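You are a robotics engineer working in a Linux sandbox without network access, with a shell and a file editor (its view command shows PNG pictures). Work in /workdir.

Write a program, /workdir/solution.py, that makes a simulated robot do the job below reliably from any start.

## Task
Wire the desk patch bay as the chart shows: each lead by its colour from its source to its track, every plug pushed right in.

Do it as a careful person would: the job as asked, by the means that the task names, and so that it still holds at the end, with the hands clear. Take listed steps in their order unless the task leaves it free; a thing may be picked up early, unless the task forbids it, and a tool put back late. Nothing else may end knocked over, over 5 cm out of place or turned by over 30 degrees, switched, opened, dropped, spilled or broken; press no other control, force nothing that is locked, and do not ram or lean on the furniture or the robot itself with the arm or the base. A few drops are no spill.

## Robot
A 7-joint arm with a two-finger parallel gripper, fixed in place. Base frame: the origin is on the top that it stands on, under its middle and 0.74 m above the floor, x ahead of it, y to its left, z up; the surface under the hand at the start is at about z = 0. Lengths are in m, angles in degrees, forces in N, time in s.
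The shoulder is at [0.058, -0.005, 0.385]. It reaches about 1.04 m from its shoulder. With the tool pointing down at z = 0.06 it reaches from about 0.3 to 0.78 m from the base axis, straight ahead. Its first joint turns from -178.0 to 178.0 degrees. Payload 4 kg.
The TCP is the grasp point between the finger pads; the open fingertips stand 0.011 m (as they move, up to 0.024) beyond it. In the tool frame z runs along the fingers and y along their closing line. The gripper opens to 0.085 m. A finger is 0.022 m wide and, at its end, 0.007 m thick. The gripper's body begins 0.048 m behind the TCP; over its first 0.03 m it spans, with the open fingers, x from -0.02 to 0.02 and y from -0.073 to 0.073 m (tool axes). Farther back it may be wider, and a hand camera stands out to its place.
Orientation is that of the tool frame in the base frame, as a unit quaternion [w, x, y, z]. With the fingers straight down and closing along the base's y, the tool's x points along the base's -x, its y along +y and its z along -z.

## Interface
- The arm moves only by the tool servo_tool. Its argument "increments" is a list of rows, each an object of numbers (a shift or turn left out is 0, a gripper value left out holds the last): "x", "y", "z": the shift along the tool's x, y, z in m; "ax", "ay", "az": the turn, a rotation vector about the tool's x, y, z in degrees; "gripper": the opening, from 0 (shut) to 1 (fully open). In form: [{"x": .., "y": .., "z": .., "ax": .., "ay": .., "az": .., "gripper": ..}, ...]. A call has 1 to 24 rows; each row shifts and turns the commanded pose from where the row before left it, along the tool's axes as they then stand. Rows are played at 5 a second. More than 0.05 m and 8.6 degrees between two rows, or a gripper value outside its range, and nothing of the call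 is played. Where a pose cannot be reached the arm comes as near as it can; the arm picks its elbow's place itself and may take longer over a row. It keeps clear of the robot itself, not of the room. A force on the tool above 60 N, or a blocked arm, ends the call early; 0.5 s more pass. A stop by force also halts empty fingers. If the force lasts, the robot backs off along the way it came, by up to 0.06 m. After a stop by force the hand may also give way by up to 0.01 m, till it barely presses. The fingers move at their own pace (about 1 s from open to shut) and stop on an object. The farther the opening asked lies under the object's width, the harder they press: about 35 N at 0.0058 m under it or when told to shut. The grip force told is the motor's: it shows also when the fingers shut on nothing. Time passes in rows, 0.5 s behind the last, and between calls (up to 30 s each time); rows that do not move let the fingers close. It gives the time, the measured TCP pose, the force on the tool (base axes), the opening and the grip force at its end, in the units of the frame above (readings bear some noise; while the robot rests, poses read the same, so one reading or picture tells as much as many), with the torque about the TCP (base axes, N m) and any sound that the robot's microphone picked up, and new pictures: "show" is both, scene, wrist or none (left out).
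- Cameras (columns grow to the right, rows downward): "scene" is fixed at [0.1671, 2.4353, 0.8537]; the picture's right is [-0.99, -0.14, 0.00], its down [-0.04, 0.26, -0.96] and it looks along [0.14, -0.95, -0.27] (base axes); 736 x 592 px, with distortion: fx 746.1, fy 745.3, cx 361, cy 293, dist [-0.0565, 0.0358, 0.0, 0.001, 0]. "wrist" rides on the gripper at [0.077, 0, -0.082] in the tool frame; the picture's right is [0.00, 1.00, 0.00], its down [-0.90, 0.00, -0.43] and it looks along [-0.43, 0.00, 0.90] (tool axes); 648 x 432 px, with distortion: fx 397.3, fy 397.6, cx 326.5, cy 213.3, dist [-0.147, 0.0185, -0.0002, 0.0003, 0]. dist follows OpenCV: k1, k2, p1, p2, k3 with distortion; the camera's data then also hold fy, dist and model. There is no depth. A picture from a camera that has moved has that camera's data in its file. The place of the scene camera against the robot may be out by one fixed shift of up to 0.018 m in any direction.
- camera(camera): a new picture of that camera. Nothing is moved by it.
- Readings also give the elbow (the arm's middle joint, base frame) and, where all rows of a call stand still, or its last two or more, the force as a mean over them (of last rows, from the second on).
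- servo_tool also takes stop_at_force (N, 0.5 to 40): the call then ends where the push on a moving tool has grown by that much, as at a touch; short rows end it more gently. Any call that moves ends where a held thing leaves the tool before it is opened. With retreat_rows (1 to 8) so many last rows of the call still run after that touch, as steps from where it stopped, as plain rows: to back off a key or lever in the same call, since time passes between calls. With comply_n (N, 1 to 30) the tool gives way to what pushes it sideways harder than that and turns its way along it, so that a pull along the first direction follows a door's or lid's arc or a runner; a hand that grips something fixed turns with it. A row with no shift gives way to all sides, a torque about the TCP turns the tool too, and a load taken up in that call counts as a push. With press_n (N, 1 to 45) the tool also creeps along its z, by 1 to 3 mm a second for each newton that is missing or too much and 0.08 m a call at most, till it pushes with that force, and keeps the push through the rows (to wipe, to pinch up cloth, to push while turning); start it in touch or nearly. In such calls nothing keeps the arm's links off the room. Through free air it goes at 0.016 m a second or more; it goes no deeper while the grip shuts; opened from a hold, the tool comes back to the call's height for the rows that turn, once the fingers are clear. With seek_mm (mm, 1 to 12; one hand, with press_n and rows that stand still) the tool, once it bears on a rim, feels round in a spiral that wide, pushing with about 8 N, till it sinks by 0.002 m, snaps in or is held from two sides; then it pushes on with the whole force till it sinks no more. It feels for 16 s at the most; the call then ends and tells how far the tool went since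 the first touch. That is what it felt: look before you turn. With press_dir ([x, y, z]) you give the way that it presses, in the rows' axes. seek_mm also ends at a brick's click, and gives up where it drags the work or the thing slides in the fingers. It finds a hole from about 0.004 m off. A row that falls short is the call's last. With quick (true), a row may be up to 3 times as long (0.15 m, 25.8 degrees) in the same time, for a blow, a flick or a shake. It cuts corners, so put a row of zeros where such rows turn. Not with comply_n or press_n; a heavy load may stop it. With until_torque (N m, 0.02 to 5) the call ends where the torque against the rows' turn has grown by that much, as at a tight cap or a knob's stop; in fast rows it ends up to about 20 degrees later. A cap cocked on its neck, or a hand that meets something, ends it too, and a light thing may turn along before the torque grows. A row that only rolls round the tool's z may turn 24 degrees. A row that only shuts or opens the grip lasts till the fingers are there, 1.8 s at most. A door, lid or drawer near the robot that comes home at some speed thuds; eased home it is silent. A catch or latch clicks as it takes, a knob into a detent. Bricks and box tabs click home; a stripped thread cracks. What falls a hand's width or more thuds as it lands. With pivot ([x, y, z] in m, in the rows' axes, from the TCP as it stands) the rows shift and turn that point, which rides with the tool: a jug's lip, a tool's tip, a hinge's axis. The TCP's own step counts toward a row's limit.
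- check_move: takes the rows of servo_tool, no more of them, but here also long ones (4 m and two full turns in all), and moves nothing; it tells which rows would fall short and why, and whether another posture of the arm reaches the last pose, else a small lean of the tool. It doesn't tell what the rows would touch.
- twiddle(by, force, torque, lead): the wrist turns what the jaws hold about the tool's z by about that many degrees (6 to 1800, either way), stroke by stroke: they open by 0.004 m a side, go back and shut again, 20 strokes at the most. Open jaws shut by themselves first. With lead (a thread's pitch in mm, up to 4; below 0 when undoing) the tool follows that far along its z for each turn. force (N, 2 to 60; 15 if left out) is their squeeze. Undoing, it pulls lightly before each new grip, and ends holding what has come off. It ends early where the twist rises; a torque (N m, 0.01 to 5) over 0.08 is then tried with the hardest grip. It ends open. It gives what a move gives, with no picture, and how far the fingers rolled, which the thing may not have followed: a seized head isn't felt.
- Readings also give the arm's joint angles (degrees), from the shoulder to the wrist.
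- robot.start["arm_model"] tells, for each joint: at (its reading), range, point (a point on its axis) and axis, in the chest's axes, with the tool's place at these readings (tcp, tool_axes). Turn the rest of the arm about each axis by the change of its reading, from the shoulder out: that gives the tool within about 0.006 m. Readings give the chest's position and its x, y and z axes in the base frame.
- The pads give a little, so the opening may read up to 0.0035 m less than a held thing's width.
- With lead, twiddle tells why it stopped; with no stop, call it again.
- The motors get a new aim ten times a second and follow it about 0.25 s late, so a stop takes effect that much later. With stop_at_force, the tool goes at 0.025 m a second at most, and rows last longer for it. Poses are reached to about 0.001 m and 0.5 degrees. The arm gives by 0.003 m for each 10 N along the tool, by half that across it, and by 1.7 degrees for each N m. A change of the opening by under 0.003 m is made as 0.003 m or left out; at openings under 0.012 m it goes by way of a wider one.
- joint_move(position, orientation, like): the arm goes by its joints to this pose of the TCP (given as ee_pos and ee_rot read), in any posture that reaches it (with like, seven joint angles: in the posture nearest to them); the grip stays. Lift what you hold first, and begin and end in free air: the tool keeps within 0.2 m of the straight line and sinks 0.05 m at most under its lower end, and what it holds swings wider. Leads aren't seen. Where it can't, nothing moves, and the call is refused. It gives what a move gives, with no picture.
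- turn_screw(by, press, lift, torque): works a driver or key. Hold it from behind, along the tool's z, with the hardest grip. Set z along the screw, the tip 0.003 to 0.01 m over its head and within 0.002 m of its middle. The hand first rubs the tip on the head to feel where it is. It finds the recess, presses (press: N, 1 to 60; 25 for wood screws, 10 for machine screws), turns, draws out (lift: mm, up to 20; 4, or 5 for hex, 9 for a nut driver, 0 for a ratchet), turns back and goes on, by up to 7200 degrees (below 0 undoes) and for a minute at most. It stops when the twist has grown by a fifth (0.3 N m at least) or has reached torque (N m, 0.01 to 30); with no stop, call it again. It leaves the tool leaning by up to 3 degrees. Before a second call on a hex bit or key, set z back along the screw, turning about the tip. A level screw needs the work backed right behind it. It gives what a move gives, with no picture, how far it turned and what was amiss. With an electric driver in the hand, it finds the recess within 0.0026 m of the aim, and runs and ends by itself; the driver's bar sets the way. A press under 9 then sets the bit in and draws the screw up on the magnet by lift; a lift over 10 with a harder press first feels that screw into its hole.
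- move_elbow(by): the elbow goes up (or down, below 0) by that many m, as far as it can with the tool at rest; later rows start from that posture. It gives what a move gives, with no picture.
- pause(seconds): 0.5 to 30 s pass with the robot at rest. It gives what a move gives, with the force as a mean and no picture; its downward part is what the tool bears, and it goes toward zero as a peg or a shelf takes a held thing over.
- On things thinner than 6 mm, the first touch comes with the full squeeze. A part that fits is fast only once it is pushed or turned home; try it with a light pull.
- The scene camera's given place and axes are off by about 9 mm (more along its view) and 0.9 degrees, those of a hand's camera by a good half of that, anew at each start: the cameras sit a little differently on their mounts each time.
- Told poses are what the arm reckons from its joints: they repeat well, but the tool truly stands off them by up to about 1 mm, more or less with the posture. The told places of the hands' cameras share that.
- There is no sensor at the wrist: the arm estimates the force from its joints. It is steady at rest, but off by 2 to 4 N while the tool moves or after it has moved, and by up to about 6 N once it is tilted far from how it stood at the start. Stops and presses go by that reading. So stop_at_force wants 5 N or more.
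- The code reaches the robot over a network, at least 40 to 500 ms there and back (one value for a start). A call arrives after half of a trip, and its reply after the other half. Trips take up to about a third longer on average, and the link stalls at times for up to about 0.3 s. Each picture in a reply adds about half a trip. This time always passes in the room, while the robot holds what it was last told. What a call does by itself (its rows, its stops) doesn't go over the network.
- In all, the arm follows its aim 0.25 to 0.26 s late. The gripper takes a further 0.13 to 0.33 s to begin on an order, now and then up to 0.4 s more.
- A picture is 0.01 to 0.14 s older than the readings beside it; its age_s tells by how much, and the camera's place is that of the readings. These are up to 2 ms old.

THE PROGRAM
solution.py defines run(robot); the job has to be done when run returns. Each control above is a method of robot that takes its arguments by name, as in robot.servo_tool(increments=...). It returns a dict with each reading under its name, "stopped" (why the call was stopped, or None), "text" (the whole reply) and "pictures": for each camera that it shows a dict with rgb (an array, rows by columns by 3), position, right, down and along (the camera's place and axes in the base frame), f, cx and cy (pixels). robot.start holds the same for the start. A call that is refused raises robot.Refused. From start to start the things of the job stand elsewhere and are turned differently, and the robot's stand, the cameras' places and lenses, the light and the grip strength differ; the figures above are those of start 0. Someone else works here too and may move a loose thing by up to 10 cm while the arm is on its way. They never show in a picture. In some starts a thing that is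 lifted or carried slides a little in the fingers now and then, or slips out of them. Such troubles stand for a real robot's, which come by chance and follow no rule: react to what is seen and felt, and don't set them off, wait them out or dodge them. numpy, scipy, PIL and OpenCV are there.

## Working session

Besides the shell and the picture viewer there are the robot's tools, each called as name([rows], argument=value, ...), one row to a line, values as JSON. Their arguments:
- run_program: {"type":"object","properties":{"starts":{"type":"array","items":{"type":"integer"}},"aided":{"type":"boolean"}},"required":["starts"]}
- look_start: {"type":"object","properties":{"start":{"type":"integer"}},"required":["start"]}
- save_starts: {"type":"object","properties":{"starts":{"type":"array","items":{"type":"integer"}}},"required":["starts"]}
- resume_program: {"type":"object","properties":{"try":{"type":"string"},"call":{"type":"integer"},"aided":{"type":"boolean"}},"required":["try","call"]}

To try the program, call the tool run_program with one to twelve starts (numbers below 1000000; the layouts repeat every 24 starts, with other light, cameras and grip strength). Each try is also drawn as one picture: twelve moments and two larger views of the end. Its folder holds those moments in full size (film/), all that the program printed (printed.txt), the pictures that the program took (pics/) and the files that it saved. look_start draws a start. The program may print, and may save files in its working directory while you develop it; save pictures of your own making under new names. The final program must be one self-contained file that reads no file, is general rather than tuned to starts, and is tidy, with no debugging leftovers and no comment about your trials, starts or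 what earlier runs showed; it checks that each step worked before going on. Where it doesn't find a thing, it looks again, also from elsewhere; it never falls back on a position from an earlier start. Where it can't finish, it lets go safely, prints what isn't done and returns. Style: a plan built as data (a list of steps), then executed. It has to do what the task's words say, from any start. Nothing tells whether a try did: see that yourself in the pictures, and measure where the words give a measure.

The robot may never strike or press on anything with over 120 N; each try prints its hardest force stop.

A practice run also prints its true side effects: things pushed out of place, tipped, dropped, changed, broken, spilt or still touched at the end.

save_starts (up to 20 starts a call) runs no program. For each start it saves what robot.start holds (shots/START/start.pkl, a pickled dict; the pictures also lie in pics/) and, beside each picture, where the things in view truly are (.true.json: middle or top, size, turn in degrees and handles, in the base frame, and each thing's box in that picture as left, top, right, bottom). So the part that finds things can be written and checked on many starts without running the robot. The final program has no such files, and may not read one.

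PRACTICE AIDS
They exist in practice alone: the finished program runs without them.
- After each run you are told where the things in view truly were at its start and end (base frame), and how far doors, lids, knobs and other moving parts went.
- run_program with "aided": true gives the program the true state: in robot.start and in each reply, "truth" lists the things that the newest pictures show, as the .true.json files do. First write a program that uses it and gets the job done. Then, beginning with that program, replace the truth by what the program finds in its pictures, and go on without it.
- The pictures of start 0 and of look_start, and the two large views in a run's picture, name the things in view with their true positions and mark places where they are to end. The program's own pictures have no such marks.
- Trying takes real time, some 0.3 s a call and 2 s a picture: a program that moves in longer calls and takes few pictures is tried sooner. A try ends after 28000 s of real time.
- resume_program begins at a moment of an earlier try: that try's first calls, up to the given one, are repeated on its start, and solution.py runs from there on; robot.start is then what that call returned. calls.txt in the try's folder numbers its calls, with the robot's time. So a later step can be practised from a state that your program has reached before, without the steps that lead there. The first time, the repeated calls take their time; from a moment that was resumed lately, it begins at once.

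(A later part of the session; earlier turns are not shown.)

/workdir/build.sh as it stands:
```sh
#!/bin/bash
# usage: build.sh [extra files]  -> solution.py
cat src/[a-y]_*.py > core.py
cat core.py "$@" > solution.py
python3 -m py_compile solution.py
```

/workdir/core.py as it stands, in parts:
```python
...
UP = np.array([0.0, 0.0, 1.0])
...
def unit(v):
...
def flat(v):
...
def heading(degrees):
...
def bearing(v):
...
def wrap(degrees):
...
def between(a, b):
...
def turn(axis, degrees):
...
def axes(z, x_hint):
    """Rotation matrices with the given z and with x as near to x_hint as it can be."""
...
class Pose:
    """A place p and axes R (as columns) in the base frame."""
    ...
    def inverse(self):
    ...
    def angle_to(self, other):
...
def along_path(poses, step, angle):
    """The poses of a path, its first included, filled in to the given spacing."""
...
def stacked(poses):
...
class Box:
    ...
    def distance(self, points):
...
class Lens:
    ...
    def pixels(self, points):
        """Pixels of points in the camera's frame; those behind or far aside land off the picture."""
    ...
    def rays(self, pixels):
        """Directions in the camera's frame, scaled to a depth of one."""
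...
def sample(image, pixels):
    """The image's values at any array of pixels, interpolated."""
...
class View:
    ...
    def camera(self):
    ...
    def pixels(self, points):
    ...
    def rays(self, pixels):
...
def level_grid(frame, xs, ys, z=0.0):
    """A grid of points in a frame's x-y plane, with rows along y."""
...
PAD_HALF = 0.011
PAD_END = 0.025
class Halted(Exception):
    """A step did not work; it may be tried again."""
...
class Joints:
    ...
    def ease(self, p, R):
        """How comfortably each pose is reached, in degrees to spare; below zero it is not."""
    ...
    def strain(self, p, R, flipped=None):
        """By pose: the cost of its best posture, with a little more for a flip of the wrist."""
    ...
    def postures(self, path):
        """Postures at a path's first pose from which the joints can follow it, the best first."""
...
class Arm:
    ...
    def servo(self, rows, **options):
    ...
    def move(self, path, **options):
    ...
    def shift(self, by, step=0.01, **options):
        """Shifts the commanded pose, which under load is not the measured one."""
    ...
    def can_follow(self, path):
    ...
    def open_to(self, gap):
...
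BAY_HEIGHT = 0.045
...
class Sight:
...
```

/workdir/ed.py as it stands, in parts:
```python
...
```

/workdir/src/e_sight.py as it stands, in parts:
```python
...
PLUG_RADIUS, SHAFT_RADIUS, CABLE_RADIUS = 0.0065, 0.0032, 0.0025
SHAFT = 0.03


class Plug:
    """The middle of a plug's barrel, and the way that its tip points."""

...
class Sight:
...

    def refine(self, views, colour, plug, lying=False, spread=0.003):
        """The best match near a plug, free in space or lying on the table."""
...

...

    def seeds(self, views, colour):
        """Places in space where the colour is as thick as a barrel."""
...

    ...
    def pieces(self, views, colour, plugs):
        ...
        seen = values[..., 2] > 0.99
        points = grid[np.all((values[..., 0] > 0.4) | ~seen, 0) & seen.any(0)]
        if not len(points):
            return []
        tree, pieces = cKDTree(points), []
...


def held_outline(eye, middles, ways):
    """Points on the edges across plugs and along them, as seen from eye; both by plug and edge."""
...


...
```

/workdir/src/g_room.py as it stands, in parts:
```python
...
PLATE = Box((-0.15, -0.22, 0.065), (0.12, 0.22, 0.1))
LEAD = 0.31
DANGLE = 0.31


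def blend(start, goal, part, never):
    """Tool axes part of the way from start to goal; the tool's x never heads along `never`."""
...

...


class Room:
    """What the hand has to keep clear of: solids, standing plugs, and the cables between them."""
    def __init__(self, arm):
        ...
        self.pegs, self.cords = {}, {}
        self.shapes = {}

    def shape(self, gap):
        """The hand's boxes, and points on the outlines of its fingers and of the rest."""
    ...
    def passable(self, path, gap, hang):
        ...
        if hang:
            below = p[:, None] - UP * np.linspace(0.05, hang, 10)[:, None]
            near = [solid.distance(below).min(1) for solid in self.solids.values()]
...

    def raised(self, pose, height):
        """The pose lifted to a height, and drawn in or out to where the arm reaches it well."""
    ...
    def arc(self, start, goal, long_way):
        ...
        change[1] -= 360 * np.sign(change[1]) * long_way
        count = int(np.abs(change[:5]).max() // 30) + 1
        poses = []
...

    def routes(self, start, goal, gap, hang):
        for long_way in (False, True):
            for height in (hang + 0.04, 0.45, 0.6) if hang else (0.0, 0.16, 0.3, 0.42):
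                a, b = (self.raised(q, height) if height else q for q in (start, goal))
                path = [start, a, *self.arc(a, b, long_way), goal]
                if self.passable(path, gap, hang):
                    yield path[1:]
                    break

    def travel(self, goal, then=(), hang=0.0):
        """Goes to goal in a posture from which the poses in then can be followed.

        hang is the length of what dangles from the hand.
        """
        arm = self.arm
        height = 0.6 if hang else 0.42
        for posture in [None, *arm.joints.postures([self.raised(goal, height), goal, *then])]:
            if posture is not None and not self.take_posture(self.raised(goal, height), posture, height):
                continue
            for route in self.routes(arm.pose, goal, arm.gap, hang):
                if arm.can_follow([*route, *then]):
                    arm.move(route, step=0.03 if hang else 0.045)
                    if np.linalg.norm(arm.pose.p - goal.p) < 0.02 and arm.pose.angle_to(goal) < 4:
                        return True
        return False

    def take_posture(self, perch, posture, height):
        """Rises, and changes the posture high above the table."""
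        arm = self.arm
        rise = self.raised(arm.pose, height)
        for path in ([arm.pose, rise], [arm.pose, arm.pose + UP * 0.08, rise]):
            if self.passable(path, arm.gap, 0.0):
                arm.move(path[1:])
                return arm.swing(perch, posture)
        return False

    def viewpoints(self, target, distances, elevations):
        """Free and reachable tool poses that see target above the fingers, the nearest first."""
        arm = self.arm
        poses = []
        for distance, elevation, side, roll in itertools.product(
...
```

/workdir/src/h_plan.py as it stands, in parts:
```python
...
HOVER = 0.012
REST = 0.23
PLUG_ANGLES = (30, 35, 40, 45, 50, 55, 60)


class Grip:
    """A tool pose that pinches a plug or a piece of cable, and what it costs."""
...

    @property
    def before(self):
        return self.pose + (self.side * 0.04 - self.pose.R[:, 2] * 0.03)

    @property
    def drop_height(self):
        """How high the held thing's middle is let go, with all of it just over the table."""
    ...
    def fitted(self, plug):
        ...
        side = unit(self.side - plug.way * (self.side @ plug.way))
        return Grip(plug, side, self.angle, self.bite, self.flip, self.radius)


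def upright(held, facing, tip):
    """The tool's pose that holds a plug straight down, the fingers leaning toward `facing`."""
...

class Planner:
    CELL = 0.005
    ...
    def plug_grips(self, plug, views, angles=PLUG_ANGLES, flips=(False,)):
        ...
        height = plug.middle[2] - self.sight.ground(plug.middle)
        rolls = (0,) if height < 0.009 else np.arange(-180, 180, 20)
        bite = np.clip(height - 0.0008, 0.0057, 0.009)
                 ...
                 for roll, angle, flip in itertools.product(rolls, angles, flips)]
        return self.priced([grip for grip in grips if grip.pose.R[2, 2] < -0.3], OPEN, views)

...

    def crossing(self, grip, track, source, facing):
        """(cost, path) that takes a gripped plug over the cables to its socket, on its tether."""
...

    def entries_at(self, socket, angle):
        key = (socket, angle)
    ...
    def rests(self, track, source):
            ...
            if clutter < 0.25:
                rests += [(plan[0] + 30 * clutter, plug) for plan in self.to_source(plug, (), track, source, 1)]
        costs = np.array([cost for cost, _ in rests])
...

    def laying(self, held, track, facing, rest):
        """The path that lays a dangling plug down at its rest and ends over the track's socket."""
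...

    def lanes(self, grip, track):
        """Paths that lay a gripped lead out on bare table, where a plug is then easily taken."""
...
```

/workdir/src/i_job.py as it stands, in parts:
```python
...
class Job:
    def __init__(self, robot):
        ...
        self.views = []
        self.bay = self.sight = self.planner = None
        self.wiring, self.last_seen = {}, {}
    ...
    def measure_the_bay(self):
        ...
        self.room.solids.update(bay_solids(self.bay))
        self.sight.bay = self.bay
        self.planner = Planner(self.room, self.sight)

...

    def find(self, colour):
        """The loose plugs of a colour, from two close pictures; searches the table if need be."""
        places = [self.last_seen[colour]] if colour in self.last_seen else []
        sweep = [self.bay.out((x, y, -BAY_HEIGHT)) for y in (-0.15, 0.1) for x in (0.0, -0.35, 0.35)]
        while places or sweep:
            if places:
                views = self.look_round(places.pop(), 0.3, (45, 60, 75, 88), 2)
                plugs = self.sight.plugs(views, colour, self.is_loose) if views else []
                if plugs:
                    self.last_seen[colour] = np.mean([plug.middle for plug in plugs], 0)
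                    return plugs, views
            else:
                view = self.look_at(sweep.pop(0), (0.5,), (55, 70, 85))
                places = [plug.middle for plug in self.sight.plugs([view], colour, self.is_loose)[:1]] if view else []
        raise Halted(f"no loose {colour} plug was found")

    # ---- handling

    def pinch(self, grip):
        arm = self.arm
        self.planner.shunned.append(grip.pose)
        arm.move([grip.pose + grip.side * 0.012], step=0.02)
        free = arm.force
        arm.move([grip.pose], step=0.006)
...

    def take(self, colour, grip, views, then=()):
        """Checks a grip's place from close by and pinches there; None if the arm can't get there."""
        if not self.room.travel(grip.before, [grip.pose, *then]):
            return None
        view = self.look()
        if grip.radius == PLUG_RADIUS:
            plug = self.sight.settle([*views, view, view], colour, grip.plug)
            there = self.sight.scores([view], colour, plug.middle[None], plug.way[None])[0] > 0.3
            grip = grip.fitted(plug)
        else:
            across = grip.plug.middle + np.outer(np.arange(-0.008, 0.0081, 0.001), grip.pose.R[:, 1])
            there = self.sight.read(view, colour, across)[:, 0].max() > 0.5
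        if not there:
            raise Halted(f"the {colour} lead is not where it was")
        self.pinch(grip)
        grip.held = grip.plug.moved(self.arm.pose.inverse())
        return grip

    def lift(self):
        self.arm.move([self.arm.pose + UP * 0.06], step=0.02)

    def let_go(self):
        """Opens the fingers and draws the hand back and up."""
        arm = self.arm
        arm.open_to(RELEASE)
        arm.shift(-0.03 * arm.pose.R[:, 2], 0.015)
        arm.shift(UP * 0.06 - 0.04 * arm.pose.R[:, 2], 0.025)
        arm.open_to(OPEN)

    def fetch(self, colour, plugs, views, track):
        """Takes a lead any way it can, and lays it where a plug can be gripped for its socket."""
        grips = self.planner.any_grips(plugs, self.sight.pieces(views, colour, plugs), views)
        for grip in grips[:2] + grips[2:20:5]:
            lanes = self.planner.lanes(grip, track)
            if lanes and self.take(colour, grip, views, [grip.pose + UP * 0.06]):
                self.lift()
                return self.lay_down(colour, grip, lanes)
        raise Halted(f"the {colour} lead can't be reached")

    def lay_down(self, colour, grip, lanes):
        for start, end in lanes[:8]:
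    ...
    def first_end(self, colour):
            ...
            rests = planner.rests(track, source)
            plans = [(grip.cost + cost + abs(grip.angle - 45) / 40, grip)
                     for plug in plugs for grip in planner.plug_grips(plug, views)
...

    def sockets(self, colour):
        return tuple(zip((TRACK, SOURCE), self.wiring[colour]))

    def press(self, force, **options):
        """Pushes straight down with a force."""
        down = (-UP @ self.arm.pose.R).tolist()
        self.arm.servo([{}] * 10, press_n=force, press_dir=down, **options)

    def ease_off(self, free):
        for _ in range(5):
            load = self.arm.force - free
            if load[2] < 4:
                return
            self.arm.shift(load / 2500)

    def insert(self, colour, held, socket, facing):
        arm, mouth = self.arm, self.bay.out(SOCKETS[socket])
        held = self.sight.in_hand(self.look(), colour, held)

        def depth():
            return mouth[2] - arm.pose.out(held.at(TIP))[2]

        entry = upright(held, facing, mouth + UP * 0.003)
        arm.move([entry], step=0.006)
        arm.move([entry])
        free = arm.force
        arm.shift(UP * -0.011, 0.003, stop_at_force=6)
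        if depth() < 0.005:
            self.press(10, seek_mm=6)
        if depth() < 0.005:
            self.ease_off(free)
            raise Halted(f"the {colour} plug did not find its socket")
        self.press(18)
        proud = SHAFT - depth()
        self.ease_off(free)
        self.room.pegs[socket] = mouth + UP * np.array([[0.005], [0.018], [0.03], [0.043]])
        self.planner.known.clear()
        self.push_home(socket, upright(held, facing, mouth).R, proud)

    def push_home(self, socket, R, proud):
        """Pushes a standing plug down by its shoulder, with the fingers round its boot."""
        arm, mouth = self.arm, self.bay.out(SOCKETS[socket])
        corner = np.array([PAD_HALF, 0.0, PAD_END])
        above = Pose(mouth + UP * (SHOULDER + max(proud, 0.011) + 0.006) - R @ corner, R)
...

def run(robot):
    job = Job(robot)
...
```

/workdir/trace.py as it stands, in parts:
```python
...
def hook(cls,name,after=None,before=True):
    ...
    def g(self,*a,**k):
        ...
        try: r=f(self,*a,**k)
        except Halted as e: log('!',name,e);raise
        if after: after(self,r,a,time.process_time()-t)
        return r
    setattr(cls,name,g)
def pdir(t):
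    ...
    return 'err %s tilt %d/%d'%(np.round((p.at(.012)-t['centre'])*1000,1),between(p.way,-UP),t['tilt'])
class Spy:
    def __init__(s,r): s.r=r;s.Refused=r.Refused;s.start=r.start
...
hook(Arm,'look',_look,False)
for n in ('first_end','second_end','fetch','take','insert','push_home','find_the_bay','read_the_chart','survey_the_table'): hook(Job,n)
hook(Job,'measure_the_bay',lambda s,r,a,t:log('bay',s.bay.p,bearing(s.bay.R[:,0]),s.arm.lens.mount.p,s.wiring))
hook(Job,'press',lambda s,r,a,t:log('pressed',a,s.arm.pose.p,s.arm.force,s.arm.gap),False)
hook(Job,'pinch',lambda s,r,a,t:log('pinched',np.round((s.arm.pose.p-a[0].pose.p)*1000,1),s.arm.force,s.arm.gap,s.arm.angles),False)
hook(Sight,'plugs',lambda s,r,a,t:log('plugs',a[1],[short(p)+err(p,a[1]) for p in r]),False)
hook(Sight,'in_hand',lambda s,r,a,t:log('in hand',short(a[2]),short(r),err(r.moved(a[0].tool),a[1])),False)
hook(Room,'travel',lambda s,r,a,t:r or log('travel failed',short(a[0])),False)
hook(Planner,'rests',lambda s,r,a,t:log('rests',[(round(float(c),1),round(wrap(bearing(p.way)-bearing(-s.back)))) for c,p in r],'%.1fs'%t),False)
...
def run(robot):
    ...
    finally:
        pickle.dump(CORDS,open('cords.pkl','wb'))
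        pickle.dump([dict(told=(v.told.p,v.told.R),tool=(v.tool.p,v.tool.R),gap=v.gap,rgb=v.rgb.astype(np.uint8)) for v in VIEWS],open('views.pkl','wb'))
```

View /workdir/v/m1.png

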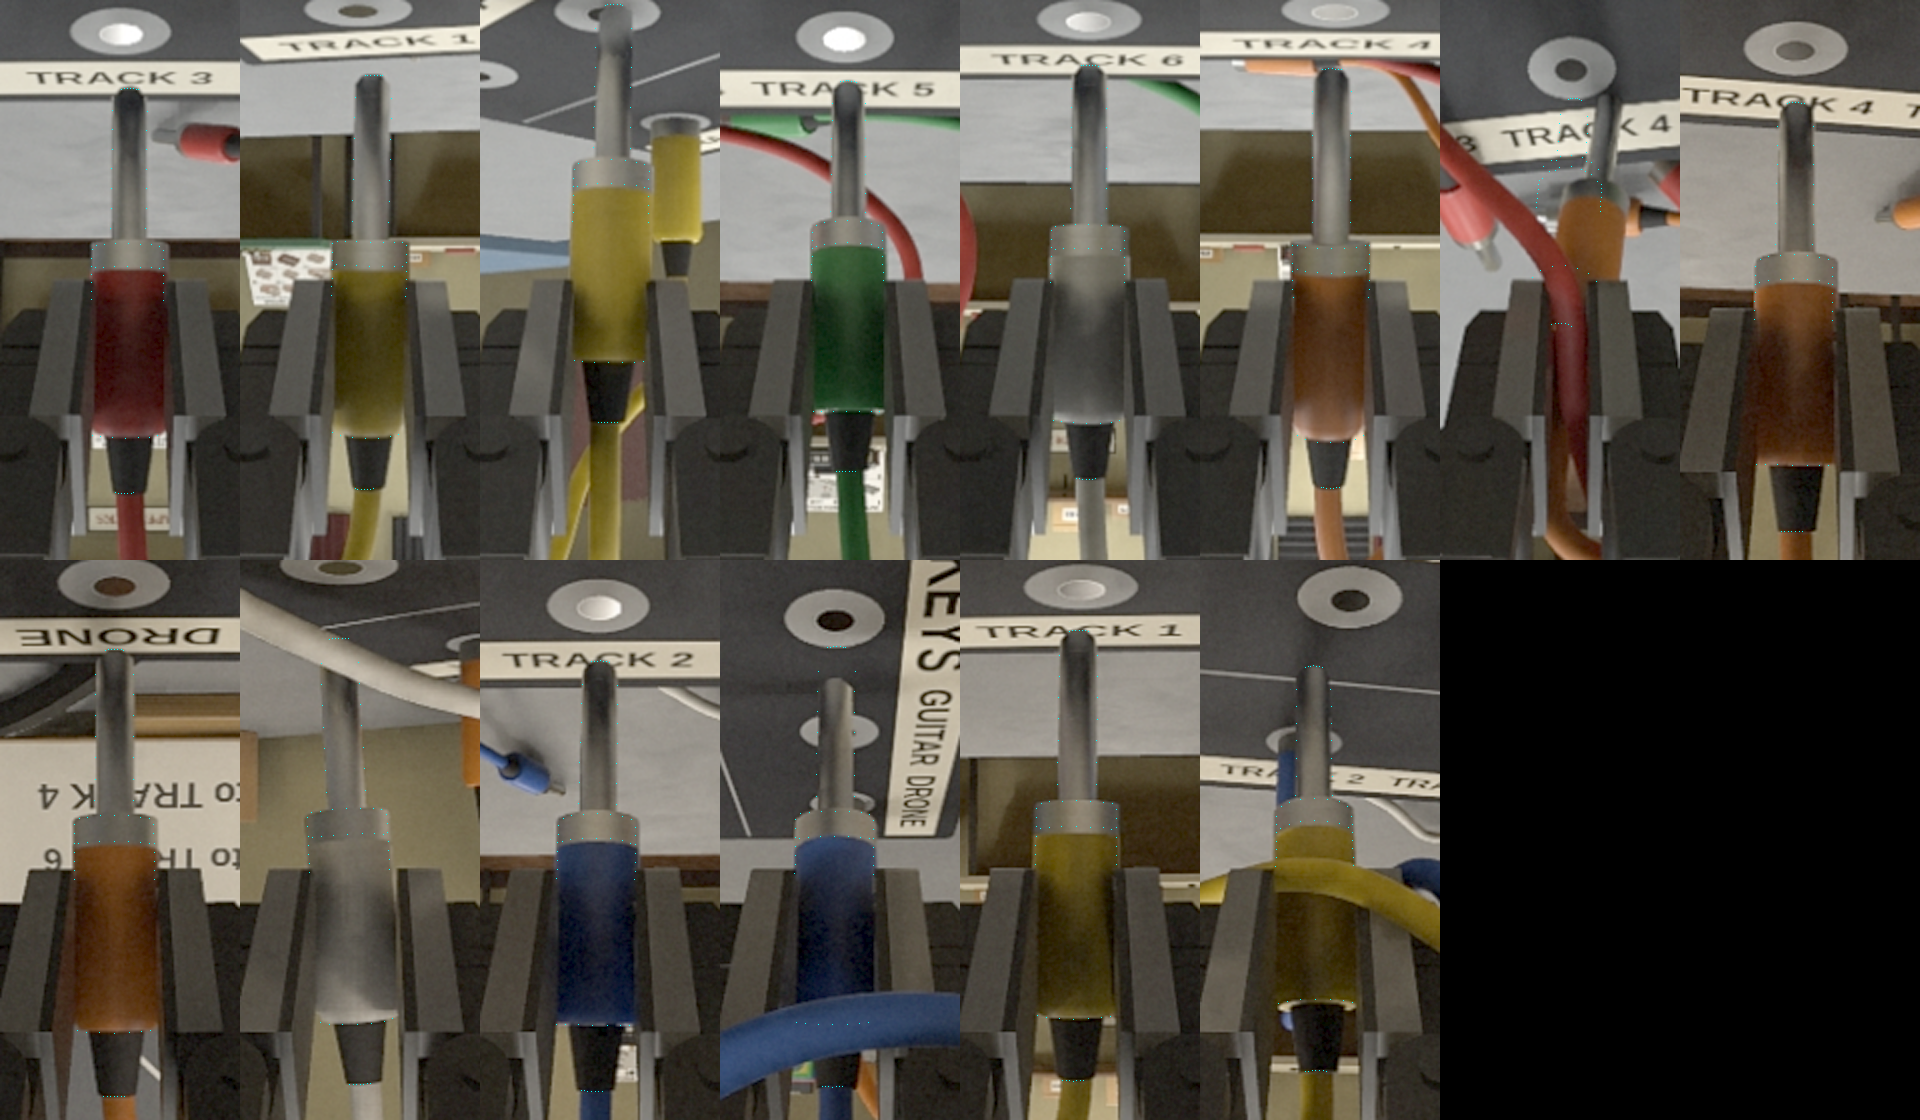

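```bash
cd /workdir && python3 - <<'E'
from ed import *
# ---- sight
span('e_sight.py','def held_outline(',None,'''def plug_edges(eye, middles, ways):
    """Points on the edges across plugs and along them, as seen from eye; both by plug and edge."""
    middles, ways = middles[:, None, None], ways[:, None, None]
    across = unit(np.cross(ways, middles - eye))
    along, radius, arc = np.transpose(RIMS)[..., None, None]
    angles = np.radians(arc) * np.linspace(-1, 1, 7)[:, None]
    rims = middles + ways * along + radius * (np.cross(ways, across) * np.cos(angles) + across * np.sin(angles))
    along = np.repeat([np.linspace(0.009, 0.018, 7), np.linspace(0.022, 0.044, 7)], 2, 0)[..., None]
    offsets = np.outer([PLUG_RADIUS, SHAFT_RADIUS], [1, -1]).reshape(4, 1, 1)
    return rims, middles + ways * along + across * offsets


def edge_match(view, middles, ways):
    """By plug: how sharply the picture changes at each of its rims, and at each of its sides."""
    if "slopes" not in view.layers:
        image = cv2.GaussianBlur(np.log(view.rgb + 12), (0, 0), 0.8)
        slopes = [np.linalg.norm(np.gradient(image, axis=k), axis=2) for k in (0, 1)]
        view.layers["slopes"] = [np.float32(slope / (slope + 0.12)) for slope in slopes]
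    return [sample(slope, view.pixels(points)).mean(2)
            for slope, points in zip(view.layers["slopes"], plug_edges(view.camera.p, middles, ways))]


def in_hand(view, held, doubt):
    """The plug between the pads, in the tool's frame; doubt tells how far it may be from held."""
    frame = np.array([held.way, np.cross(held.way, [0.0, 1.0, 0.0]), [0.0, 1.0, 0.0]])
    usual = np.array([0.003, 0.002, 0.001, 0.07, 0.03]) * doubt

    def plugs(v):
        return held.middle + v[:, :3] @ frame, unit(held.way + v[:, 3:] @ frame[1:])

    def scores(v):
        middles, ways = plugs(v)
        rims, sides = edge_match(view, view.tool.out(middles), ways @ view.tool.R.T)
        return rims.sum(1) + sides.sum(1) / 2 - np.log1p((v / usual) ** 2).sum(1) / 20

    best = np.array(list(itertools.product(np.arange(-0.02, 0.02, 0.0004), np.arange(-0.008, 0.0081, 0.002),
                                           [0.0], np.arange(-0.4, 0.41, 0.04), [0.0])))
    random = np.random.default_rng(0)
    for spread in 0.75 ** np.arange(10):
        best = best[np.argsort(-scores(best))[:40]]
        steps = random.normal(0, spread, (600, 5)) * [0.0003, 0.001, 0.0003, 0.02, 0.01]
        best = np.concatenate([best, np.repeat(best, 15, 0) + steps])
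    best = best[[scores(best).argmax()]]
    return Plug(*(part[0] for part in plugs(best)), scores(best)[0])


def stands_proud(view, mouth):
    """How far the plug between the fingers stands out of its socket, by a picture from the side."""
    shifts = level_grid(Pose(mouth, axes(np.cross(UP, view.tool.R[:, 1]), UP)),
                        np.arange(-0.003, SHAFT, 0.0002), np.arange(-0.002, 0.0021, 0.0005)).reshape(-1, 3)
    rims, sides = edge_match(view, shifts + UP * (TIP - SHAFT), np.tile(-UP, (len(shifts), 1)))
    return shifts[np.argmax(rims[:, :4].sum(1) + sides[:, :2].sum(1) / 2), 2] - mouth[2]
''')
sub('e_sight.py','SHAFT = 0.03\n','''SHAFT = 0.03
# The rims of a plug: how far along, how wide, and the degrees of it that show to either side.
RIMS = [(BOOT, 0.0028, 35), (-BARREL, PLUG_RADIUS, 60), (BARREL, PLUG_RADIUS, 60),
        (TIP - SHAFT, PLUG_RADIUS, 60), (TIP - 0.001, 0.0027, 35)]
''')
span('e_sight.py','    def refine(','    def seeds(','''    def refine(self, views, colour, plug, lying=False):
        """The best match near a plug, free in space or touching the table."""
        middle, way = plug.middle, plug.way
        for spread in 0.003 * 0.7 ** np.arange(7):
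            middles = middle + self.random.normal(0, spread, (250, 3))
            ways = unit(way + self.random.normal(0, spread * 60, (250, 3)))
            if lying:
                ways[:, 2] = np.clip(ways[:, 2], -0.16, 0.0)
                middles[:, 2] = PLUG_RADIUS - ways[:, 2] * (TIP - SHAFT)
            scores = self.scores(views, colour, middles, unit(ways))
            best = np.argsort(-scores)[:20]
            middle, way = middles[best].mean(0), unit(ways[best].mean(0))
        return Plug(middle, way, scores[best].mean())

    def settle(self, views, colour, plug):
        """A refined plug, taken to lie on the table unless the views say otherwise."""
        free = self.refine(views, colour, plug)
        if free.middle[2] > 0.03 or abs(free.way[2]) > 0.7:
            return free
        lying = self.refine(views, colour, free, lying=True)
        return lying if lying.score > free.score - 0.04 else free

    def shows(self, view, colour, plug):
        return self.scores([view], colour, plug.middle[None], plug.way[None])[0] > 0.33

''')
span('e_sight.py','        points = grid[np.all(','        if not len(points):\n            return []','''        mask = np.all((values[..., 0] > 0.4) | ~seen, 0) & seen.any(0)
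        for plug in plugs:
            mask &= Box((-0.012, -0.012, BOOT), (0.012, 0.012, TIP + 0.01),
                        Pose(plug.middle, axes(plug.way, UP + 0.01))).distance(grid) > 0
        parts = ndimage.label(ndimage.maximum_filter(mask, 7))[0]
        tails = np.min([np.linalg.norm(grid - plug.at(BOOT - 0.012), axis=2) for plug in plugs], 0) < 0.015
        points = grid[mask & np.isin(parts, parts[tails])]
''')
# ---- planner
span('h_plan.py','def upright(','class Planner','''def upright(held, facing, tip, lean=0.0):
    """The tool's pose that holds a plug straight down, the fingers leaning toward `facing`.

    With lean, the plug's boot is tipped toward `facing`, so that the cable hangs on that side.
    """
    R = (turn(np.cross(UP, facing), lean) @ axes(-UP, -facing)
         @ axes(held.way, np.array([1.0, 0.0, -1.0])).T)
    return Pose(tip - R @ held.at(TIP), R)


def wrapping(facing, way):
    """The cost of a cable that leaves the hand this way: behind the fingers it winds round them."""
    return (np.maximum(between(facing, way) - 60, 0) / 30) ** 2


''')
span('h_plan.py','        rolls = (0,) if height','        return self.priced([grip for grip in grips if grip.pose.R','''        rolls = (0,) if height < 0.014 else np.arange(-180, 180, 20)
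        grips = [Grip(plug, turn(plug.way, roll) @ top, angle, plug_bite(height), flip)
                 for roll, angle, flip in itertools.product(rolls, angles, flips)]
''')
sub('h_plan.py','class Grip:','''def plug_bite(height):
    """How far the pads reach past a plug's axis: to the ground if that is near."""
    return max(height - 0.0006, 0.0057) if height < 0.014 else 0.008


class Grip:''')
sub('h_plan.py','return Grip(plug, side, self.angle, self.bite, self.flip, self.radius)','''bite = plug_bite(plug.middle[2]) if plug.middle[2] < 0.02 else self.bite
        return Grip(plug, side, self.angle, bite, self.flip)''')
span('h_plan.py','    def crossing','    def entries_at','''    def carry_cost(self, held, path):
        """The cost of what is near the hand and its plug on a path, and of the arm's strain."""
        p, R = stacked(along_path(path, 0.03, 15))
        plug = held.at(np.linspace(0.0, TIP, 4)) @ R.transpose(0, 2, 1) + p[:, None]
        near = cKDTree(np.concatenate([[UP * 9.0], *self.room.cords.values()])).query(plug)[0].min(1)
        return (self.crowding(p, R, 2 * PLUG_RADIUS, 0.003).max() + self.joints.strain(p, R).max()
                + ramp(near, 0.02, 0.005).sum() / 2)

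    def descent(self, held, mouth, facing, top):
        """From the carrying height down to just above a socket, while the plug comes upright."""
        return [upright(held, facing, flat(mouth) + UP * top, LEAN),
                upright(held, facing, flat(mouth) + UP * min(top - 0.03, 0.14), LEAN / 3),
                upright(held, facing, mouth + UP * 0.05), upright(held, facing, mouth + UP * HOVER)]

    def round_anchor(self, start, held, anchor, end, facing, top):
        """Paths that take a tethered plug from start round its anchor, to `top` above end."""
        first, last = start.out(held.at(TIP)) - anchor, end - anchor
        turned = [wrap(bearing(f) - bearing(-way)) for f, way in
                  ((np.cross(start.R[:, 1], UP), first), (facing, last))]
        lifted = start + (UP * 0.04 - unit(flat(first)) * 0.01)
        radii = (min(np.linalg.norm(first[:2]), 0.14), 0.08, min(np.linalg.norm(last[:2]), 0.14))
        swing = wrap(bearing(last) - bearing(first))
        for swing in [swing] + [swing - 360 * np.sign(swing)] * bool(abs(swing) > 120):
            path = [lifted]
            for t in np.linspace(0, 1, 7)[:-1]:
                angle = bearing(first) + swing * t
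                tip = flat(anchor) + heading(angle) * np.interp(t, (0, 0.4, 1), radii) + UP * (top - 0.04 * (t == 0))
                path.append(upright(held, heading(angle + 180 + np.interp(t, (0, 1), turned)), tip, LEAN))
            yield path

    def crossings(self, start, held, anchor, socket, facing):
        """(cost, path) that take a tethered plug over the cables to its socket, the cheapest first."""
        anchor, mouth = self.bay.out(SOCKETS[anchor]), self.bay.out(SOCKETS[socket])
        options = []
        for top in (0.13, 0.17, 0.21):
            for path in self.round_anchor(start, held, anchor, mouth, facing, top):
                path += self.descent(held, mouth, facing, top)
                options.append((self.carry_cost(held, path[:-2]) + 8 * top, path))
        return sorted((option for option in options if option[0] < 50), key=lambda option: option[0])

    def facings(self, entries, anchor, socket):
        """The entries of a socket, with the cost of the cable that leads to its anchor."""
        way = self.bay.R @ (SOCKETS[anchor] - SOCKETS[socket])
        return sorted(((cost + 1.5 * wrapping(facing, way), facing) for cost, facing in entries),
                      key=lambda entry: entry[0])

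    def pairings(self, plug, views, anchor, socket):
        """(cost, grip, facing) for a lead's second plug, the cheapest first."""
        return sorted(((grip.cost + cost + (60 - grip.angle) / 20, grip, facing)
                       for grip in self.plug_grips(plug, views)
                       for cost, facing in self.facings(self.entries_at(socket, grip.angle), anchor, socket)[:6:2]),
                      key=lambda pairing: pairing[0])

    def to_second(self, plug, views, anchor, socket):
        """(cost, grip, facing, path) for a lead's second plug, the cheapest first."""
        plans = []
        for cost, grip, facing in self.pairings(plug, views, anchor, socket)[:16]:
            for extra, path in self.crossings(grip.pose, grip.held, anchor, socket, facing):
                if self.joints.postures([grip.before, grip.pose, *path]):
                    plans.append((cost + extra, grip, facing, path))
                    break
            if len(plans) == 5:
                break
        return sorted(plans, key=lambda plan: plan[0])

''')
sub('h_plan.py','rests += [(plan[0] + 30 * clutter, plug) for plan in self.to_source(plug, (), track, source, 1)]','rests += [(pairing[0] + 30 * clutter, plug) for pairing in self.pairings(plug, (), track, source)[:1]]')
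span('h_plan.py','    def laying','    def lanes','''    def laying(self, held, socket, facing, rest):
        """The path that lays a dangling plug down at its rest and ends over the other one's socket."""
        mouth = self.bay.out(SOCKETS[socket])
        yaw = wrap(bearing(facing) - bearing(rest.way))
        stops = ((0.15, 0.34, 0.0), (0.15, 0.3, 0.0), (0.1, 0.275, 0.1), (0.05, 0.23, 0.5))
        return [upright(held, turn(UP, yaw * part) @ rest.way, flat(mouth) + rest.way * out + UP * height, LEAN)
                for out, height, part in stops] + self.descent(held, mouth, facing, 0.17)

    def to_first(self, held, socket, rests, entries):
        """(cost, facing, rest, path) for a lead's first plug, the cheapest first."""
        pairs = [(cost + extra + wrapping(facing, rest.way), facing, rest)
                 for cost, facing in entries for extra, rest in rests]
        plans = []
        for cost, facing, rest in sorted(pairs, key=lambda pair: pair[0])[:40:2]:
            path = self.laying(held, socket, facing, rest)
            cost += self.carry_cost(held, path[:-2])
            if cost < 80 and self.joints.postures(path):
                plans.append((cost, facing, rest, path))
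                if len(plans) == 4:
                    break
        return sorted(plans, key=lambda plan: plan[0])

''')
sub('h_plan.py','REST = 0.23\n','REST = 0.205\nLEAN = 45.0\n')
span('g_room.py','def blend(','class Room','')
sub('g_room.py','LEAD = 0.31\nDANGLE = 0.31\n','DANGLE = 0.35\n')
# ---- job
span('i_job.py','    def find(self','    # ---- handling','''    def find(self, colour):
        """The loose plugs of a colour that two close pictures agree on; searches if need be."""
        places = [self.last_seen[colour]] if colour in self.last_seen else []
        sweep = [self.bay.out((x, y, -BAY_HEIGHT)) for y in (-0.15, 0.1) for x in (0.0, -0.35, 0.35)]
        while places or sweep:
            if not places:
                view = self.look_at(sweep.pop(0), (0.5,), (55, 70, 85))
                places = [plug.middle for plug in self.sight.plugs([view], colour, self.is_loose)] if view else []
                continue
            place, views = places.pop(0), []
            for _ in range(4):
                views += filter(None, [self.look_at(place, (0.3, 0.36), (45, 60, 75, 88), views)])
                plugs = self.sight.plugs(views, colour, self.is_loose) if views else []
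                sure = [plug for plug in plugs if sum(self.sight.shows(view, colour, plug) for view in views) > 1]
                if plugs:
                    place = self.last_seen[colour] = np.mean([plug.middle for plug in sure or plugs], 0)
                if sure:
                    return sure, views
                if len(views) > 1 and not plugs:
                    break
        raise Halted(f"no loose {colour} plug was found")

''')
span('i_job.py','    def pinch','    def lift','''    def take(self, colour, grip, views, then=()):
        """Closes in on a grip by eye and pinches there; None if the arm can't get there."""
        arm = self.arm
        if not self.room.travel(grip.before, [grip.pose, *then]):
            return None
        self.planner.shunned.append(grip.pose)
        grip = self.checked(colour, grip, views)
        arm.move([grip.pose + grip.side * 0.016], step=0.015)
        grip = self.checked(colour, grip, self.views[-1:])
        free = arm.force
        arm.move([grip.pose + grip.side * 0.012, grip.pose], step=0.006)
        arm.move([grip.pose])
        if arm.force[2] - free[2] > 12:
            raise Halted("the fingers came down on something")
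        arm.open_to(0.0)
        if not -0.0015 < arm.gap - 2 * grip.radius < 0.002:
            raise Halted(f"the fingers shut to {arm.gap * 1000:.1f} mm")
        self.planner.shunned.pop()
        grip.held = grip.plug.moved(arm.pose.inverse())
        self.holding = colour, grip
        return grip

    def checked(self, colour, grip, views):
        """The grip as a new picture from close by corrects it."""
        view = self.look()
        if grip.radius == CABLE_RADIUS:
            across = grip.plug.middle + np.outer(np.arange(-0.009, 0.0091, 0.001), grip.pose.R[:, 1])
            if self.sight.read(view, colour, across)[:, 0].max() > 0.4:
                return grip
        else:
            for others in (views, []):
                plug = self.sight.settle([*others, view, view], colour, grip.plug)
                if self.sight.shows(view, colour, plug):
                    return grip.fitted(plug)
        raise Halted(f"the {colour} lead is not where it was")

    def measure_held(self, doubt):
        """Looks how the plug lies between the pads."""
        colour, grip = self.holding
        view = self.look()
        if self.arm.gap < PLUG_RADIUS:
            raise Halted(f"the {colour} plug has slipped out")
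        grip.held = in_hand(view, grip.held, doubt)
        return grip.held

''')
sub('i_job.py','''        arm = self.arm
        arm.open_to(RELEASE)
        arm.shift(-0.03''','''        arm, self.holding = self.arm, None
        arm.open_to(RELEASE)
        arm.shift(-0.03''')
sub('i_job.py','self.bay = self.sight = self.planner = None','self.bay = self.sight = self.planner = self.holding = None')
span('i_job.py','            plans = [(grip.cost + cost + abs','    def sockets','''            plans = [(grip.cost + plan[0] + abs(grip.angle - 45) / 40, grip)
                     for plug in plugs for grip in planner.plug_grips(plug, views)
                     for plan in planner.to_first(grip.held, track, rests, planner.entries_at(track, grip.angle))[:1]]
            plans.sort(key=lambda plan: plan[0])
            if not any(self.take(colour, grip, views, [grip.pose + UP * 0.06]) for _, grip in plans[:3]):
                self.fetch(colour, plugs, views, track)
                continue
            self.lift()
            held = self.measure_held(2.0)
            for _, facing, rest, path in planner.to_first(held, track, rests, planner.entries(track, held)):
                if self.room.travel(path[0], [*path[1:], path[-1] + UP * -0.04], DANGLE):
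                    self.arm.servo([{}] * 8)
                    self.last_seen[colour] = rest.middle
                    self.arm.move(path[1:], step=0.015, angle=6)
                    self.insert(track, facing)
                    return self.survey_the_cables()
            raise Halted(f"there is no way to track {track[1] + 1}")
        raise Halted(f"the {colour} plugs can't be gripped")

    def second_end(self, colour):
        """Takes a lead's other plug over to its source."""
        track, source = self.sockets(colour)
        plugs, views = self.find(colour)
        for _, grip, facing, path in self.planner.to_second(plugs[0], views, track, source):
            if self.take(colour, grip, views, [*path, path[-1] + UP * -0.04]):
                self.arm.move(path[:1], step=0.015)
                was = grip.held
                held = self.measure_held(2.0)
                change = upright(was, facing, UP).inverse() @ upright(held, facing, UP)
                self.arm.move([pose @ change for pose in path[1:]], step=0.02, angle=6)
                self.insert(source, facing)
                return self.survey_the_cables()
        raise Halted(f"the second {colour} plug can't be gripped")

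''')
span('i_job.py','    def press','def run(','''    def press(self, force, **options):
        """Pushes straight down with a force."""
        down = (-UP @ self.arm.pose.R).tolist()
        self.arm.servo([{}] * 10, press_n=force, press_dir=down, **options)

    def push(self, forces, free):
        """Pushes down harder and harder, giving way sideways in between, and eases off."""
        for force in forces:
            self.arm.shift(flat(self.arm.force - free) / 3000)
            self.press(force + free[2])
        self.ease_off(free)

    def ease_off(self, free):
        for _ in range(5):
            load = self.arm.force - free
            if load[2] < 4:
                return
            self.arm.shift(load / 2500)

    def aim(self, socket, facing):
        """Brings the held plug's tip over a socket, by pictures of both; returns the socket's mouth."""
        arm = self.arm
        for _ in range(3):
            mouth, held, view = self.bay.out(SOCKETS[socket]), self.measure_held(0.7), self.views[-1]
            pixel = ring_centre(view, self.bay, SOCKETS[socket], 0.003)
            if pixel is not None:
                ray = unit(view.rays(pixel))
                mouth = view.camera.p + ray * ((mouth - view.camera.p) @ ray)
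            hover = upright(held, facing, mouth + UP * HOVER)
            settled = np.linalg.norm(hover.p - arm.pose.p) < 0.003 and hover.angle_to(arm.pose) < 3
            arm.move([hover], step=0.006, angle=4)
            if settled:
                break
        return mouth

    def insert(self, socket, facing):
        arm, (colour, grip) = self.arm, self.holding
        for _ in range(3):
            mouth = self.aim(socket, facing)
            entry = upright(grip.held, facing, mouth + UP * 0.003)
            arm.move([entry], step=0.006)
            arm.move([entry])
            free = arm.force
            arm.shift(UP * -0.012, 0.003, stop_at_force=6)
            if arm.pose.p[2] > entry.p[2] - 0.009:
                self.press(10, seek_mm=5)
            if arm.pose.p[2] < entry.p[2] - 0.009:
                break
            self.ease_off(free)
            arm.move([entry + UP * HOVER], step=0.006)
        else:
            raise Halted(f"the {colour} plug did not find its socket")
        self.push((14, 23), free)
        self.room.pegs[socket] = mouth + UP * np.array([[0.005], [0.018], [0.03], [0.043]])
        self.planner.known.clear()
        self.holding = None
        self.push_home(mouth, upright(grip.held, facing, mouth).R)

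    def push_home(self, mouth, R):
        """Looks at a standing plug and, while it is not home, pushes it down by its shoulder."""
        arm, corner = self.arm, np.array([PAD_HALF, 0.0, PAD_END])
        arm.open_to(RELEASE)
        for forces in ((18, 30), (25, 42), (30, 44), None):
            proud = stands_proud(self.look(), mouth)
            if proud < 0.001:
                return self.let_go()
            if forces is None:
                raise Halted("the plug did not go home")
            above = Pose(mouth + UP * (SHOULDER + proud + 0.005) - R @ corner, R)
            arm.move([arm.pose + UP * 0.005, above], step=0.01)
            arm.move([above])
            arm.open_to(PUSH_GAP)
            self.push(forces, arm.force)
            arm.open_to(RELEASE)


''')
E
python3 - <<'E'
s=open('/workdir/trace.py').read()
import re
s=s.replace("hook(Job,'pinch',lambda s,r,a,t:log('pinched',np.round((s.arm.pose.p-a[0].pose.p)*1000,1),s.arm.force,s.arm.gap,s.arm.angles),False)\n","hook(Job,'checked',lambda s,r,a,t:log('checked',short(r.plug),err(r.plug,a[0]) if r.radius>.004 else ''),False)\n")
s=s.replace("hook(Sight,'in_hand',lambda s,r,a,t:log('in hand',short(a[2]),short(r),err(r.moved(a[0].tool),a[1])),False)\n","""HELD=[]
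def _held(s,r,a,t):
    c=s.holding[0];w=r.moved(s.arm.pose);log('in hand',short(r),s.arm.gap,err(w,c))
    HELD.append((len(VIEWS)-1,c,r.middle,r.way,[t for t in STATE['truth'] if t['name']==c+' plug']))
hook(Job,'measure_held',_held,False)
_sp=stands_proud
def stands_proud(v,m):
    r=_sp(v,m);T=[t for t in STATE['truth'] if t['name'].endswith('plug') and np.linalg.norm(flat(t['centre']-m))<.01]
    log('proud %.1f'%(r*1000),[t['centre'][2] for t in T]);return r
""")
s=s.replace("'take','insert','push_home',","'take','insert',")
s=s.replace("        except Halted as e: log('!',name,e);raise","""        except Halted as e:
            if not hasattr(e,'told'):
                e.told=1;log('!',name,e);dump()
            raise""")
s=s.replace("class Spy:","""class Pk(pickle.Pickler):
    def persistent_id(s,o):
        if isinstance(o,View): return VIEWS.index(o)
        if isinstance(o,Spy): return -1
    def reducer_override(s,o):
        if isinstance(o,type) and o.__name__ in globals() and globals()[o.__name__] is o and o.__module__ not in sys.modules: return eval,(o.__name__,)
        return NotImplemented
import sys,io
def plain(o):
    if isinstance(o,Pose): return ('Pose',o.p,o.R)
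    if isinstance(o,Box): return ('Box',o.middle,o.half,o.pose.p,o.pose.R)
def dump():
    j=STATE.get('job')
    if not j or not j.planner: return
    h=j.holding
    pickle.dump(dict(pose=(j.arm.pose.p,j.arm.pose.R),gap=j.arm.gap,angles=j.arm.angles,pegs=j.room.pegs,cords=j.room.cords,taken=j.planner.taken,nviews=len(VIEWS),wiring=j.wiring,
        holding=h and (h[0],h[1].held.middle,h[1].held.way)),open('state%d.pkl'%STATE['calls'],'wb'))
_init=Job.__init__
def __init(s,r): _init(s,r);STATE['job']=s
Job.__init__=__init
class Spy:""")
s=re.sub(r"class Pk.*?(?=def dump)","",s,flags=re.S)
s=s.replace("pickle.dump(CORDS,open('cords.pkl','wb'))","pickle.dump((CORDS,HELD),open('cords.pkl','wb'))")
s=s.replace("hook(Room,'travel'","hook(Planner,'to_second',lambda s,r,a,t:log('to second',[(round(float(x[0]),1),x[1].angle,round(wrap(bearing(x[2])-bearing(s.bay.R[:,0])))) for x in r],'%.1fs'%t),False)\nhook(Room,'travel'")
open('/workdir/trace.py','w').write(s)
E
cat >> dev.py <<'E'
def state(d,n):
    arm,V,room,sight,pl=world(d)
    S=pickle.load(open(d+'state%d.pkl'%n,'rb'))
    arm.pose=Pose(*S['pose']);arm.gap=S['gap'];arm.angles=S['angles'];room.pegs=S['pegs'];room.cords=S['cords'];pl.taken=S['taken']
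    return arm,V[:S['nviews']],room,sight,pl,S
E
./build.sh trace.py
cat > t10.py <<'E'
from dev import *
d='runs/020_start1/'
arm,V,room,sight,pl=world(d)
pl.map_table(V[3:12],'green')
P=Plug([.26,.195,.0065],[-.92,-.39,0])
t=time.time()
tr,so=(0,4),(1,2)
rests=pl.rests(tr,so);print([(round(c,1),round(wrap(bearing(p.way)-bearing(-pl.back)))) for c,p in rests],time.time()-t)
G=pl.plug_grips(P,[]);print([(g.angle,round(g.cost,1)) for g in G])
g=G[0];plans=pl.to_first(g.held,tr,rests,pl.entries_at(tr,g.angle));print([(round(x[0],1),round(wrap(bearing(x[1])-bearing(pl.bay.R[:,0])))) for x in plans],time.time()-t)
arm.pose=g.pose+UP*.06;arm.gap=.013
goal=plans[0][3][0]
print(len(list(room.routes(arm.pose,goal,.013,DANGLE))))
for h in (.39,.45,.6):
    a,b=room.raised(arm.pose,h),room.raised(goal,h)
    path=[arm.pose,a,*room.arc(a,b,False),goal]
    p,R=stacked(along_path(path,.025,8))
    below = p[:, None] - UP * np.linspace(0.05, DANGLE, 10)[:, None]
    print(h,arm.joints.ease(p,R).round(0),[(k,s.distance(below).min(1).round(2)[[0,-1]],s.distance(below).min().round(2)) for k,s in room.solids.items()])
room.pegs[tr]=pl.bay.out(SOCKETS[tr]) + UP * np.array([[0.005], [0.018], [0.03], [0.043]]);pl.known.clear()
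t=time.time();print([(round(x[0],1),x[1].angle,round(wrap(bearing(x[2])-bearing(pl.bay.R[:,0])))) for x in pl.to_second(plans[0][2],[],tr,so)],time.time()-t)
E
python3 t10.py
```

```text
[(np.float64(0.8), 40), (np.float64(0.8), 50), (np.float64(0.8), 30), (np.float64(0.8), 20), (np.float64(0.9), 10), (np.float64(0.9), 0), (np.float64(1.0), 60), (np.float64(1.1), -10), (np.float64(1.2), -20), (np.float64(1.3), -30), (np.float64(1.8), -40), (np.float64(2.0), 70), (np.float64(3.6), -50), (np.float64(3.7), 80)] 0.48456358909606934
[(60, np.float64(0.4)), (55, np.float64(0.5)), (50, np.float64(0.6)), (45, np.float64(0.8)), (40, np.float64(0.9)), (35, np.float64(1.1))]
[(np.float64(2.6), 40), (np.float64(3.6), 50), (np.float64(3.8), 40), (np.float64(4.5), 70)] 0.6162703037261963
0
0.39 [33. 33. 33. 33. 34. 35. 36. 37. 37. 34. 30. 26. 22. 18. 19. 19. 20. 21. 21. 22. 23. 24. 24. 25. 26. 26. 27. 28. 28. 29. 29. 30. 30. 31. 32. 32. 33. 34. 34. 34. 34. 34.
 34. 34. 31. 26. 11.] [('plate', array([0.15, 0.54]), np.float64(0.15)), ('column', array([0.22, 0.63]), np.float64(0.22)), ('chart', array([0.31, 0.37]), np.float64(0.15)), ('easel', array([0.33, 0.34]), np.float64(0.13)), ('bay', array([0.32, 0.09]), np.float64(-0.02)), ('wall', array([0.4 , 0.56]), np.float64(0.34)), ('back', array([0.26, 0.42]), np.float64(0.2))]
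0.45 [33. 33. 33. 33. 34. 35. 36. 37. 36. 32. 28. 24. 20. 16. 12.  8.  9.  9. 10. 11. 12. 13. 14. 15. 16. 17. 18. 18. 19. 20. 21. 21. 22. 23. 23. 24. 25. 26. 27. 27. 28. 28.
 28. 29. 29. 28. 27. 26. 21. 11.] [('plate', array([0.15, 0.54]), np.float64(0.15)), ('column', array([0.22, 0.63]), np.float64(0.22)), ('chart', array([0.31, 0.37]), np.float64(0.17)), ('easel', array([0.33, 0.34]), np.float64(0.15)), ('bay', array([0.32, 0.09]), np.float64(0.04)), ('wall', array([0.4 , 0.56]), np.float64(0.35)), ('back', array([0.26, 0.42]), np.float64(0.21))]
0.6 [ 33.  33.  33.  33.  34.  35.  36.  37.  36.  32.  28.  24.  20.  16.  11.   7.   3.  -1.  -5. -10. -14. -19. -18. -17. -16. -15. -13. -12. -10.  -9.  -8.  -6.  -5.
  -3.  -2.  -1.   1.   2.   3.   5.   6.   7.   9.  10.  11.  12.  14.  16.  18.  20.  21.  23.  23.  24.  24.  24.  19.  11.] [('plate', array([0.15, 0.54]), np.float64(0.15)), ('column', array([0.22, 0.63]), np.float64(0.22)), ('chart', array([0.31, 0.37]), np.float64(0.28)), ('easel', array([0.33, 0.34]), np.float64(0.28)), ('bay', array([0.32, 0.09]), np.float64(0.09)), ('wall', array([0.4 , 0.56]), np.float64(0.39)), ('back', array([0.26, 0.42]), np.float64(0.26))]
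[(np.float64(1.8), 60, -40), (np.float64(2.2), 55, -50), (np.float64(2.6), 50, -40), (np.float64(2.6), 50, -60), (np.float64(3.3), 50, -30)] 0.5436115264892578
```

```bash
cd /workdir && python3 - <<'E'
from ed import *
sub('g_room.py','np.linspace(0.05, hang, 10)','np.linspace(0.05, hang - 0.06, 10)')
span('g_room.py','    def raised','    def arc','''    def raised(self, pose, height, hang=0.0):
        """The pose lifted to a height, and drawn in or out to where the arm reaches it well.

        With a dangling lead the hand also comes upright, as far as the wrist allows.
        """
        joints = self.arm.joints
        pose = pose + UP * max(height - pose.p[2], 0.0)
        if hang:
            down = unit(unit(flat(pose.p - joints.shoulder)) * 0.55 * ramp(height, 0.42, 0.6) - UP)
            pose = Pose(pose.p, turn(np.cross(pose.R[:, 2], down), between(pose.R[:, 2], down)) @ pose.R)
        wrist = pose.p - joints.hand * pose.R[:, 2] - joints.shoulder
        near, far = (np.sqrt(max(r ** 2 - wrist[2] ** 2, 0.03)) for r in (0.36, 0.69))
        out = np.linalg.norm(wrist[:2])
        return pose + unit(flat(wrist)) * (np.clip(out, near, far) - out)

''')
sub('g_room.py','count = int(np.abs(change[:5]).max() // 30) + 1','count = max(int(np.abs(change[:5]).max() // 30) + 1, 4)')
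span('g_room.py','    def routes','    def viewpoints','''    def routes(self, start, goal, gap, hang):
        """Free paths from start to goal: one for each way round that the hand may turn."""
        shapes = [(height, 0.0) for height in (0.0, 0.16, 0.3, 0.42)]
        if hang:
            shapes = itertools.product(hang + np.array([0.04, 0.11, 0.18, 0.25]), (0.0, 0.08, 0.16))
        for long_way, options in zip((False, True), itertools.tee(shapes)):
            for height, bow in options:
                a, b = (self.raised(q, height, hang) if height else q for q in (start, goal))
                arc = self.arc(a, b, long_way)
                arc = [pose + self.front * bow * np.sin(np.pi * (k + 1) / len(arc)) for k, pose in enumerate(arc)]
                if self.passable([start, a, *arc, goal], gap, hang):
                    yield [a, *arc, goal]
                    break

    def travel(self, goal, then=(), hang=0.0):
        """Goes to goal in a posture from which the poses in then can be followed.

        hang is the length of what dangles from the hand.
        """
        arm = self.arm
        height = 0.6 if hang else 0.42
        perch = self.raised(goal, height, hang)
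        for posture in [None, *arm.joints.postures([perch, goal, *then])]:
            if posture is not None and not (self.rise(height, hang) and arm.swing(perch, posture)):
                continue
            for route in self.routes(arm.pose, goal, arm.gap, hang):
                if arm.can_follow([*route, *then]):
                    arm.move(route, step=0.025 if hang else 0.045)
                    if np.linalg.norm(arm.pose.p - goal.p) < 0.02 and arm.pose.angle_to(goal) < 4:
                        return True
        return False

    def rise(self, height, hang=0.0):
        arm = self.arm
        top = self.raised(arm.pose, height, hang)
        for path in ([arm.pose, top], [arm.pose, arm.pose + UP * 0.08, top]):
            if self.passable(path, arm.gap, 0.0):
                arm.move(path[1:], step=0.03)
                return True
        return False

    def onward(self, grip, path):
        """The poses from a grip to the end of a path, with a dangling lead and in one posture."""
        for route in self.routes(grip.lifted, path[0], 2 * grip.radius, DANGLE):
            poses = [grip.lifted, *route, *path[1:]]
            if self.arm.joints.postures([grip.before, grip.pose, *poses]):
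                return poses
        return None

''')
sub('g_room.py','        self.shapes = {}\n','        self.shapes = {}\n        self.front = np.zeros(3)\n')
sub('h_plan.py','''    @property
    def drop_height''','''    @property
    def lifted(self):
        return self.pose + UP * 0.06

    @property
    def drop_height''')
sub('i_job.py','        self.sight.bay = self.bay\n','        self.sight.bay, self.room.front = self.bay, -self.bay.R[:, 1]\n')
span('i_job.py','    def fetch','    def lay_down','''    def pick_up(self, colour, views, choices):
        """Lifts a lead by the first of the (grip, path) choices that the arm can do."""
        routed = [(grip, self.room.onward(grip, path)) for grip, path in choices]
        for grip, then in [choice for choice in routed if choice[1]] + [(g, [g.lifted]) for g, _ in routed[:2]]:
            if self.take(colour, grip, views, then):
                self.arm.move([self.holding[1].lifted], step=0.02)
                return True
        return False

    def fetch(self, colour, plugs, views, track):
        """Takes a lead any way it can, and lays it where a plug can be gripped for its socket."""
        grips = self.planner.any_grips(plugs, self.sight.pieces(views, colour, plugs), views)
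        for grip in grips[:2] + grips[2:20:5]:
            lanes = self.planner.lanes(grip, track)
            if self.pick_up(colour, views, [(grip, lane) for lane in lanes[:4]]):
                return self.lay_down(colour, grip, lanes)
        raise Halted(f"the {colour} lead can't be reached")

''')
span('i_job.py','    def lift(','    def let_go','')
sub('i_job.py','[(grip.cost + plan[0] + abs(grip.angle - 45) / 40, grip)','[(grip.cost + plan[0] + abs(grip.angle - 45) / 40, grip, plan[3])')
sub('i_job.py','if not any(self.take(colour, grip, views, [grip.pose + UP * 0.06]) for _, grip in plans[:3]):','if not self.pick_up(colour, views, [plan[1:] for plan in plans[:4]]):')
sub('i_job.py','''            self.lift()
            held = self.measure''','''            held = self.measure''')
sub('i_job.py','''                was = grip.held
                held = self.measure_held(2.0)
                change = upright(was, facing, UP).inverse() @ upright(held, facing, UP)
''','''                change = upright(grip.held, facing, UP).inverse() @ upright(self.measure_held(2.0), facing, UP)
''')
E
./build.sh trace.py
```

```text
(no output)
```

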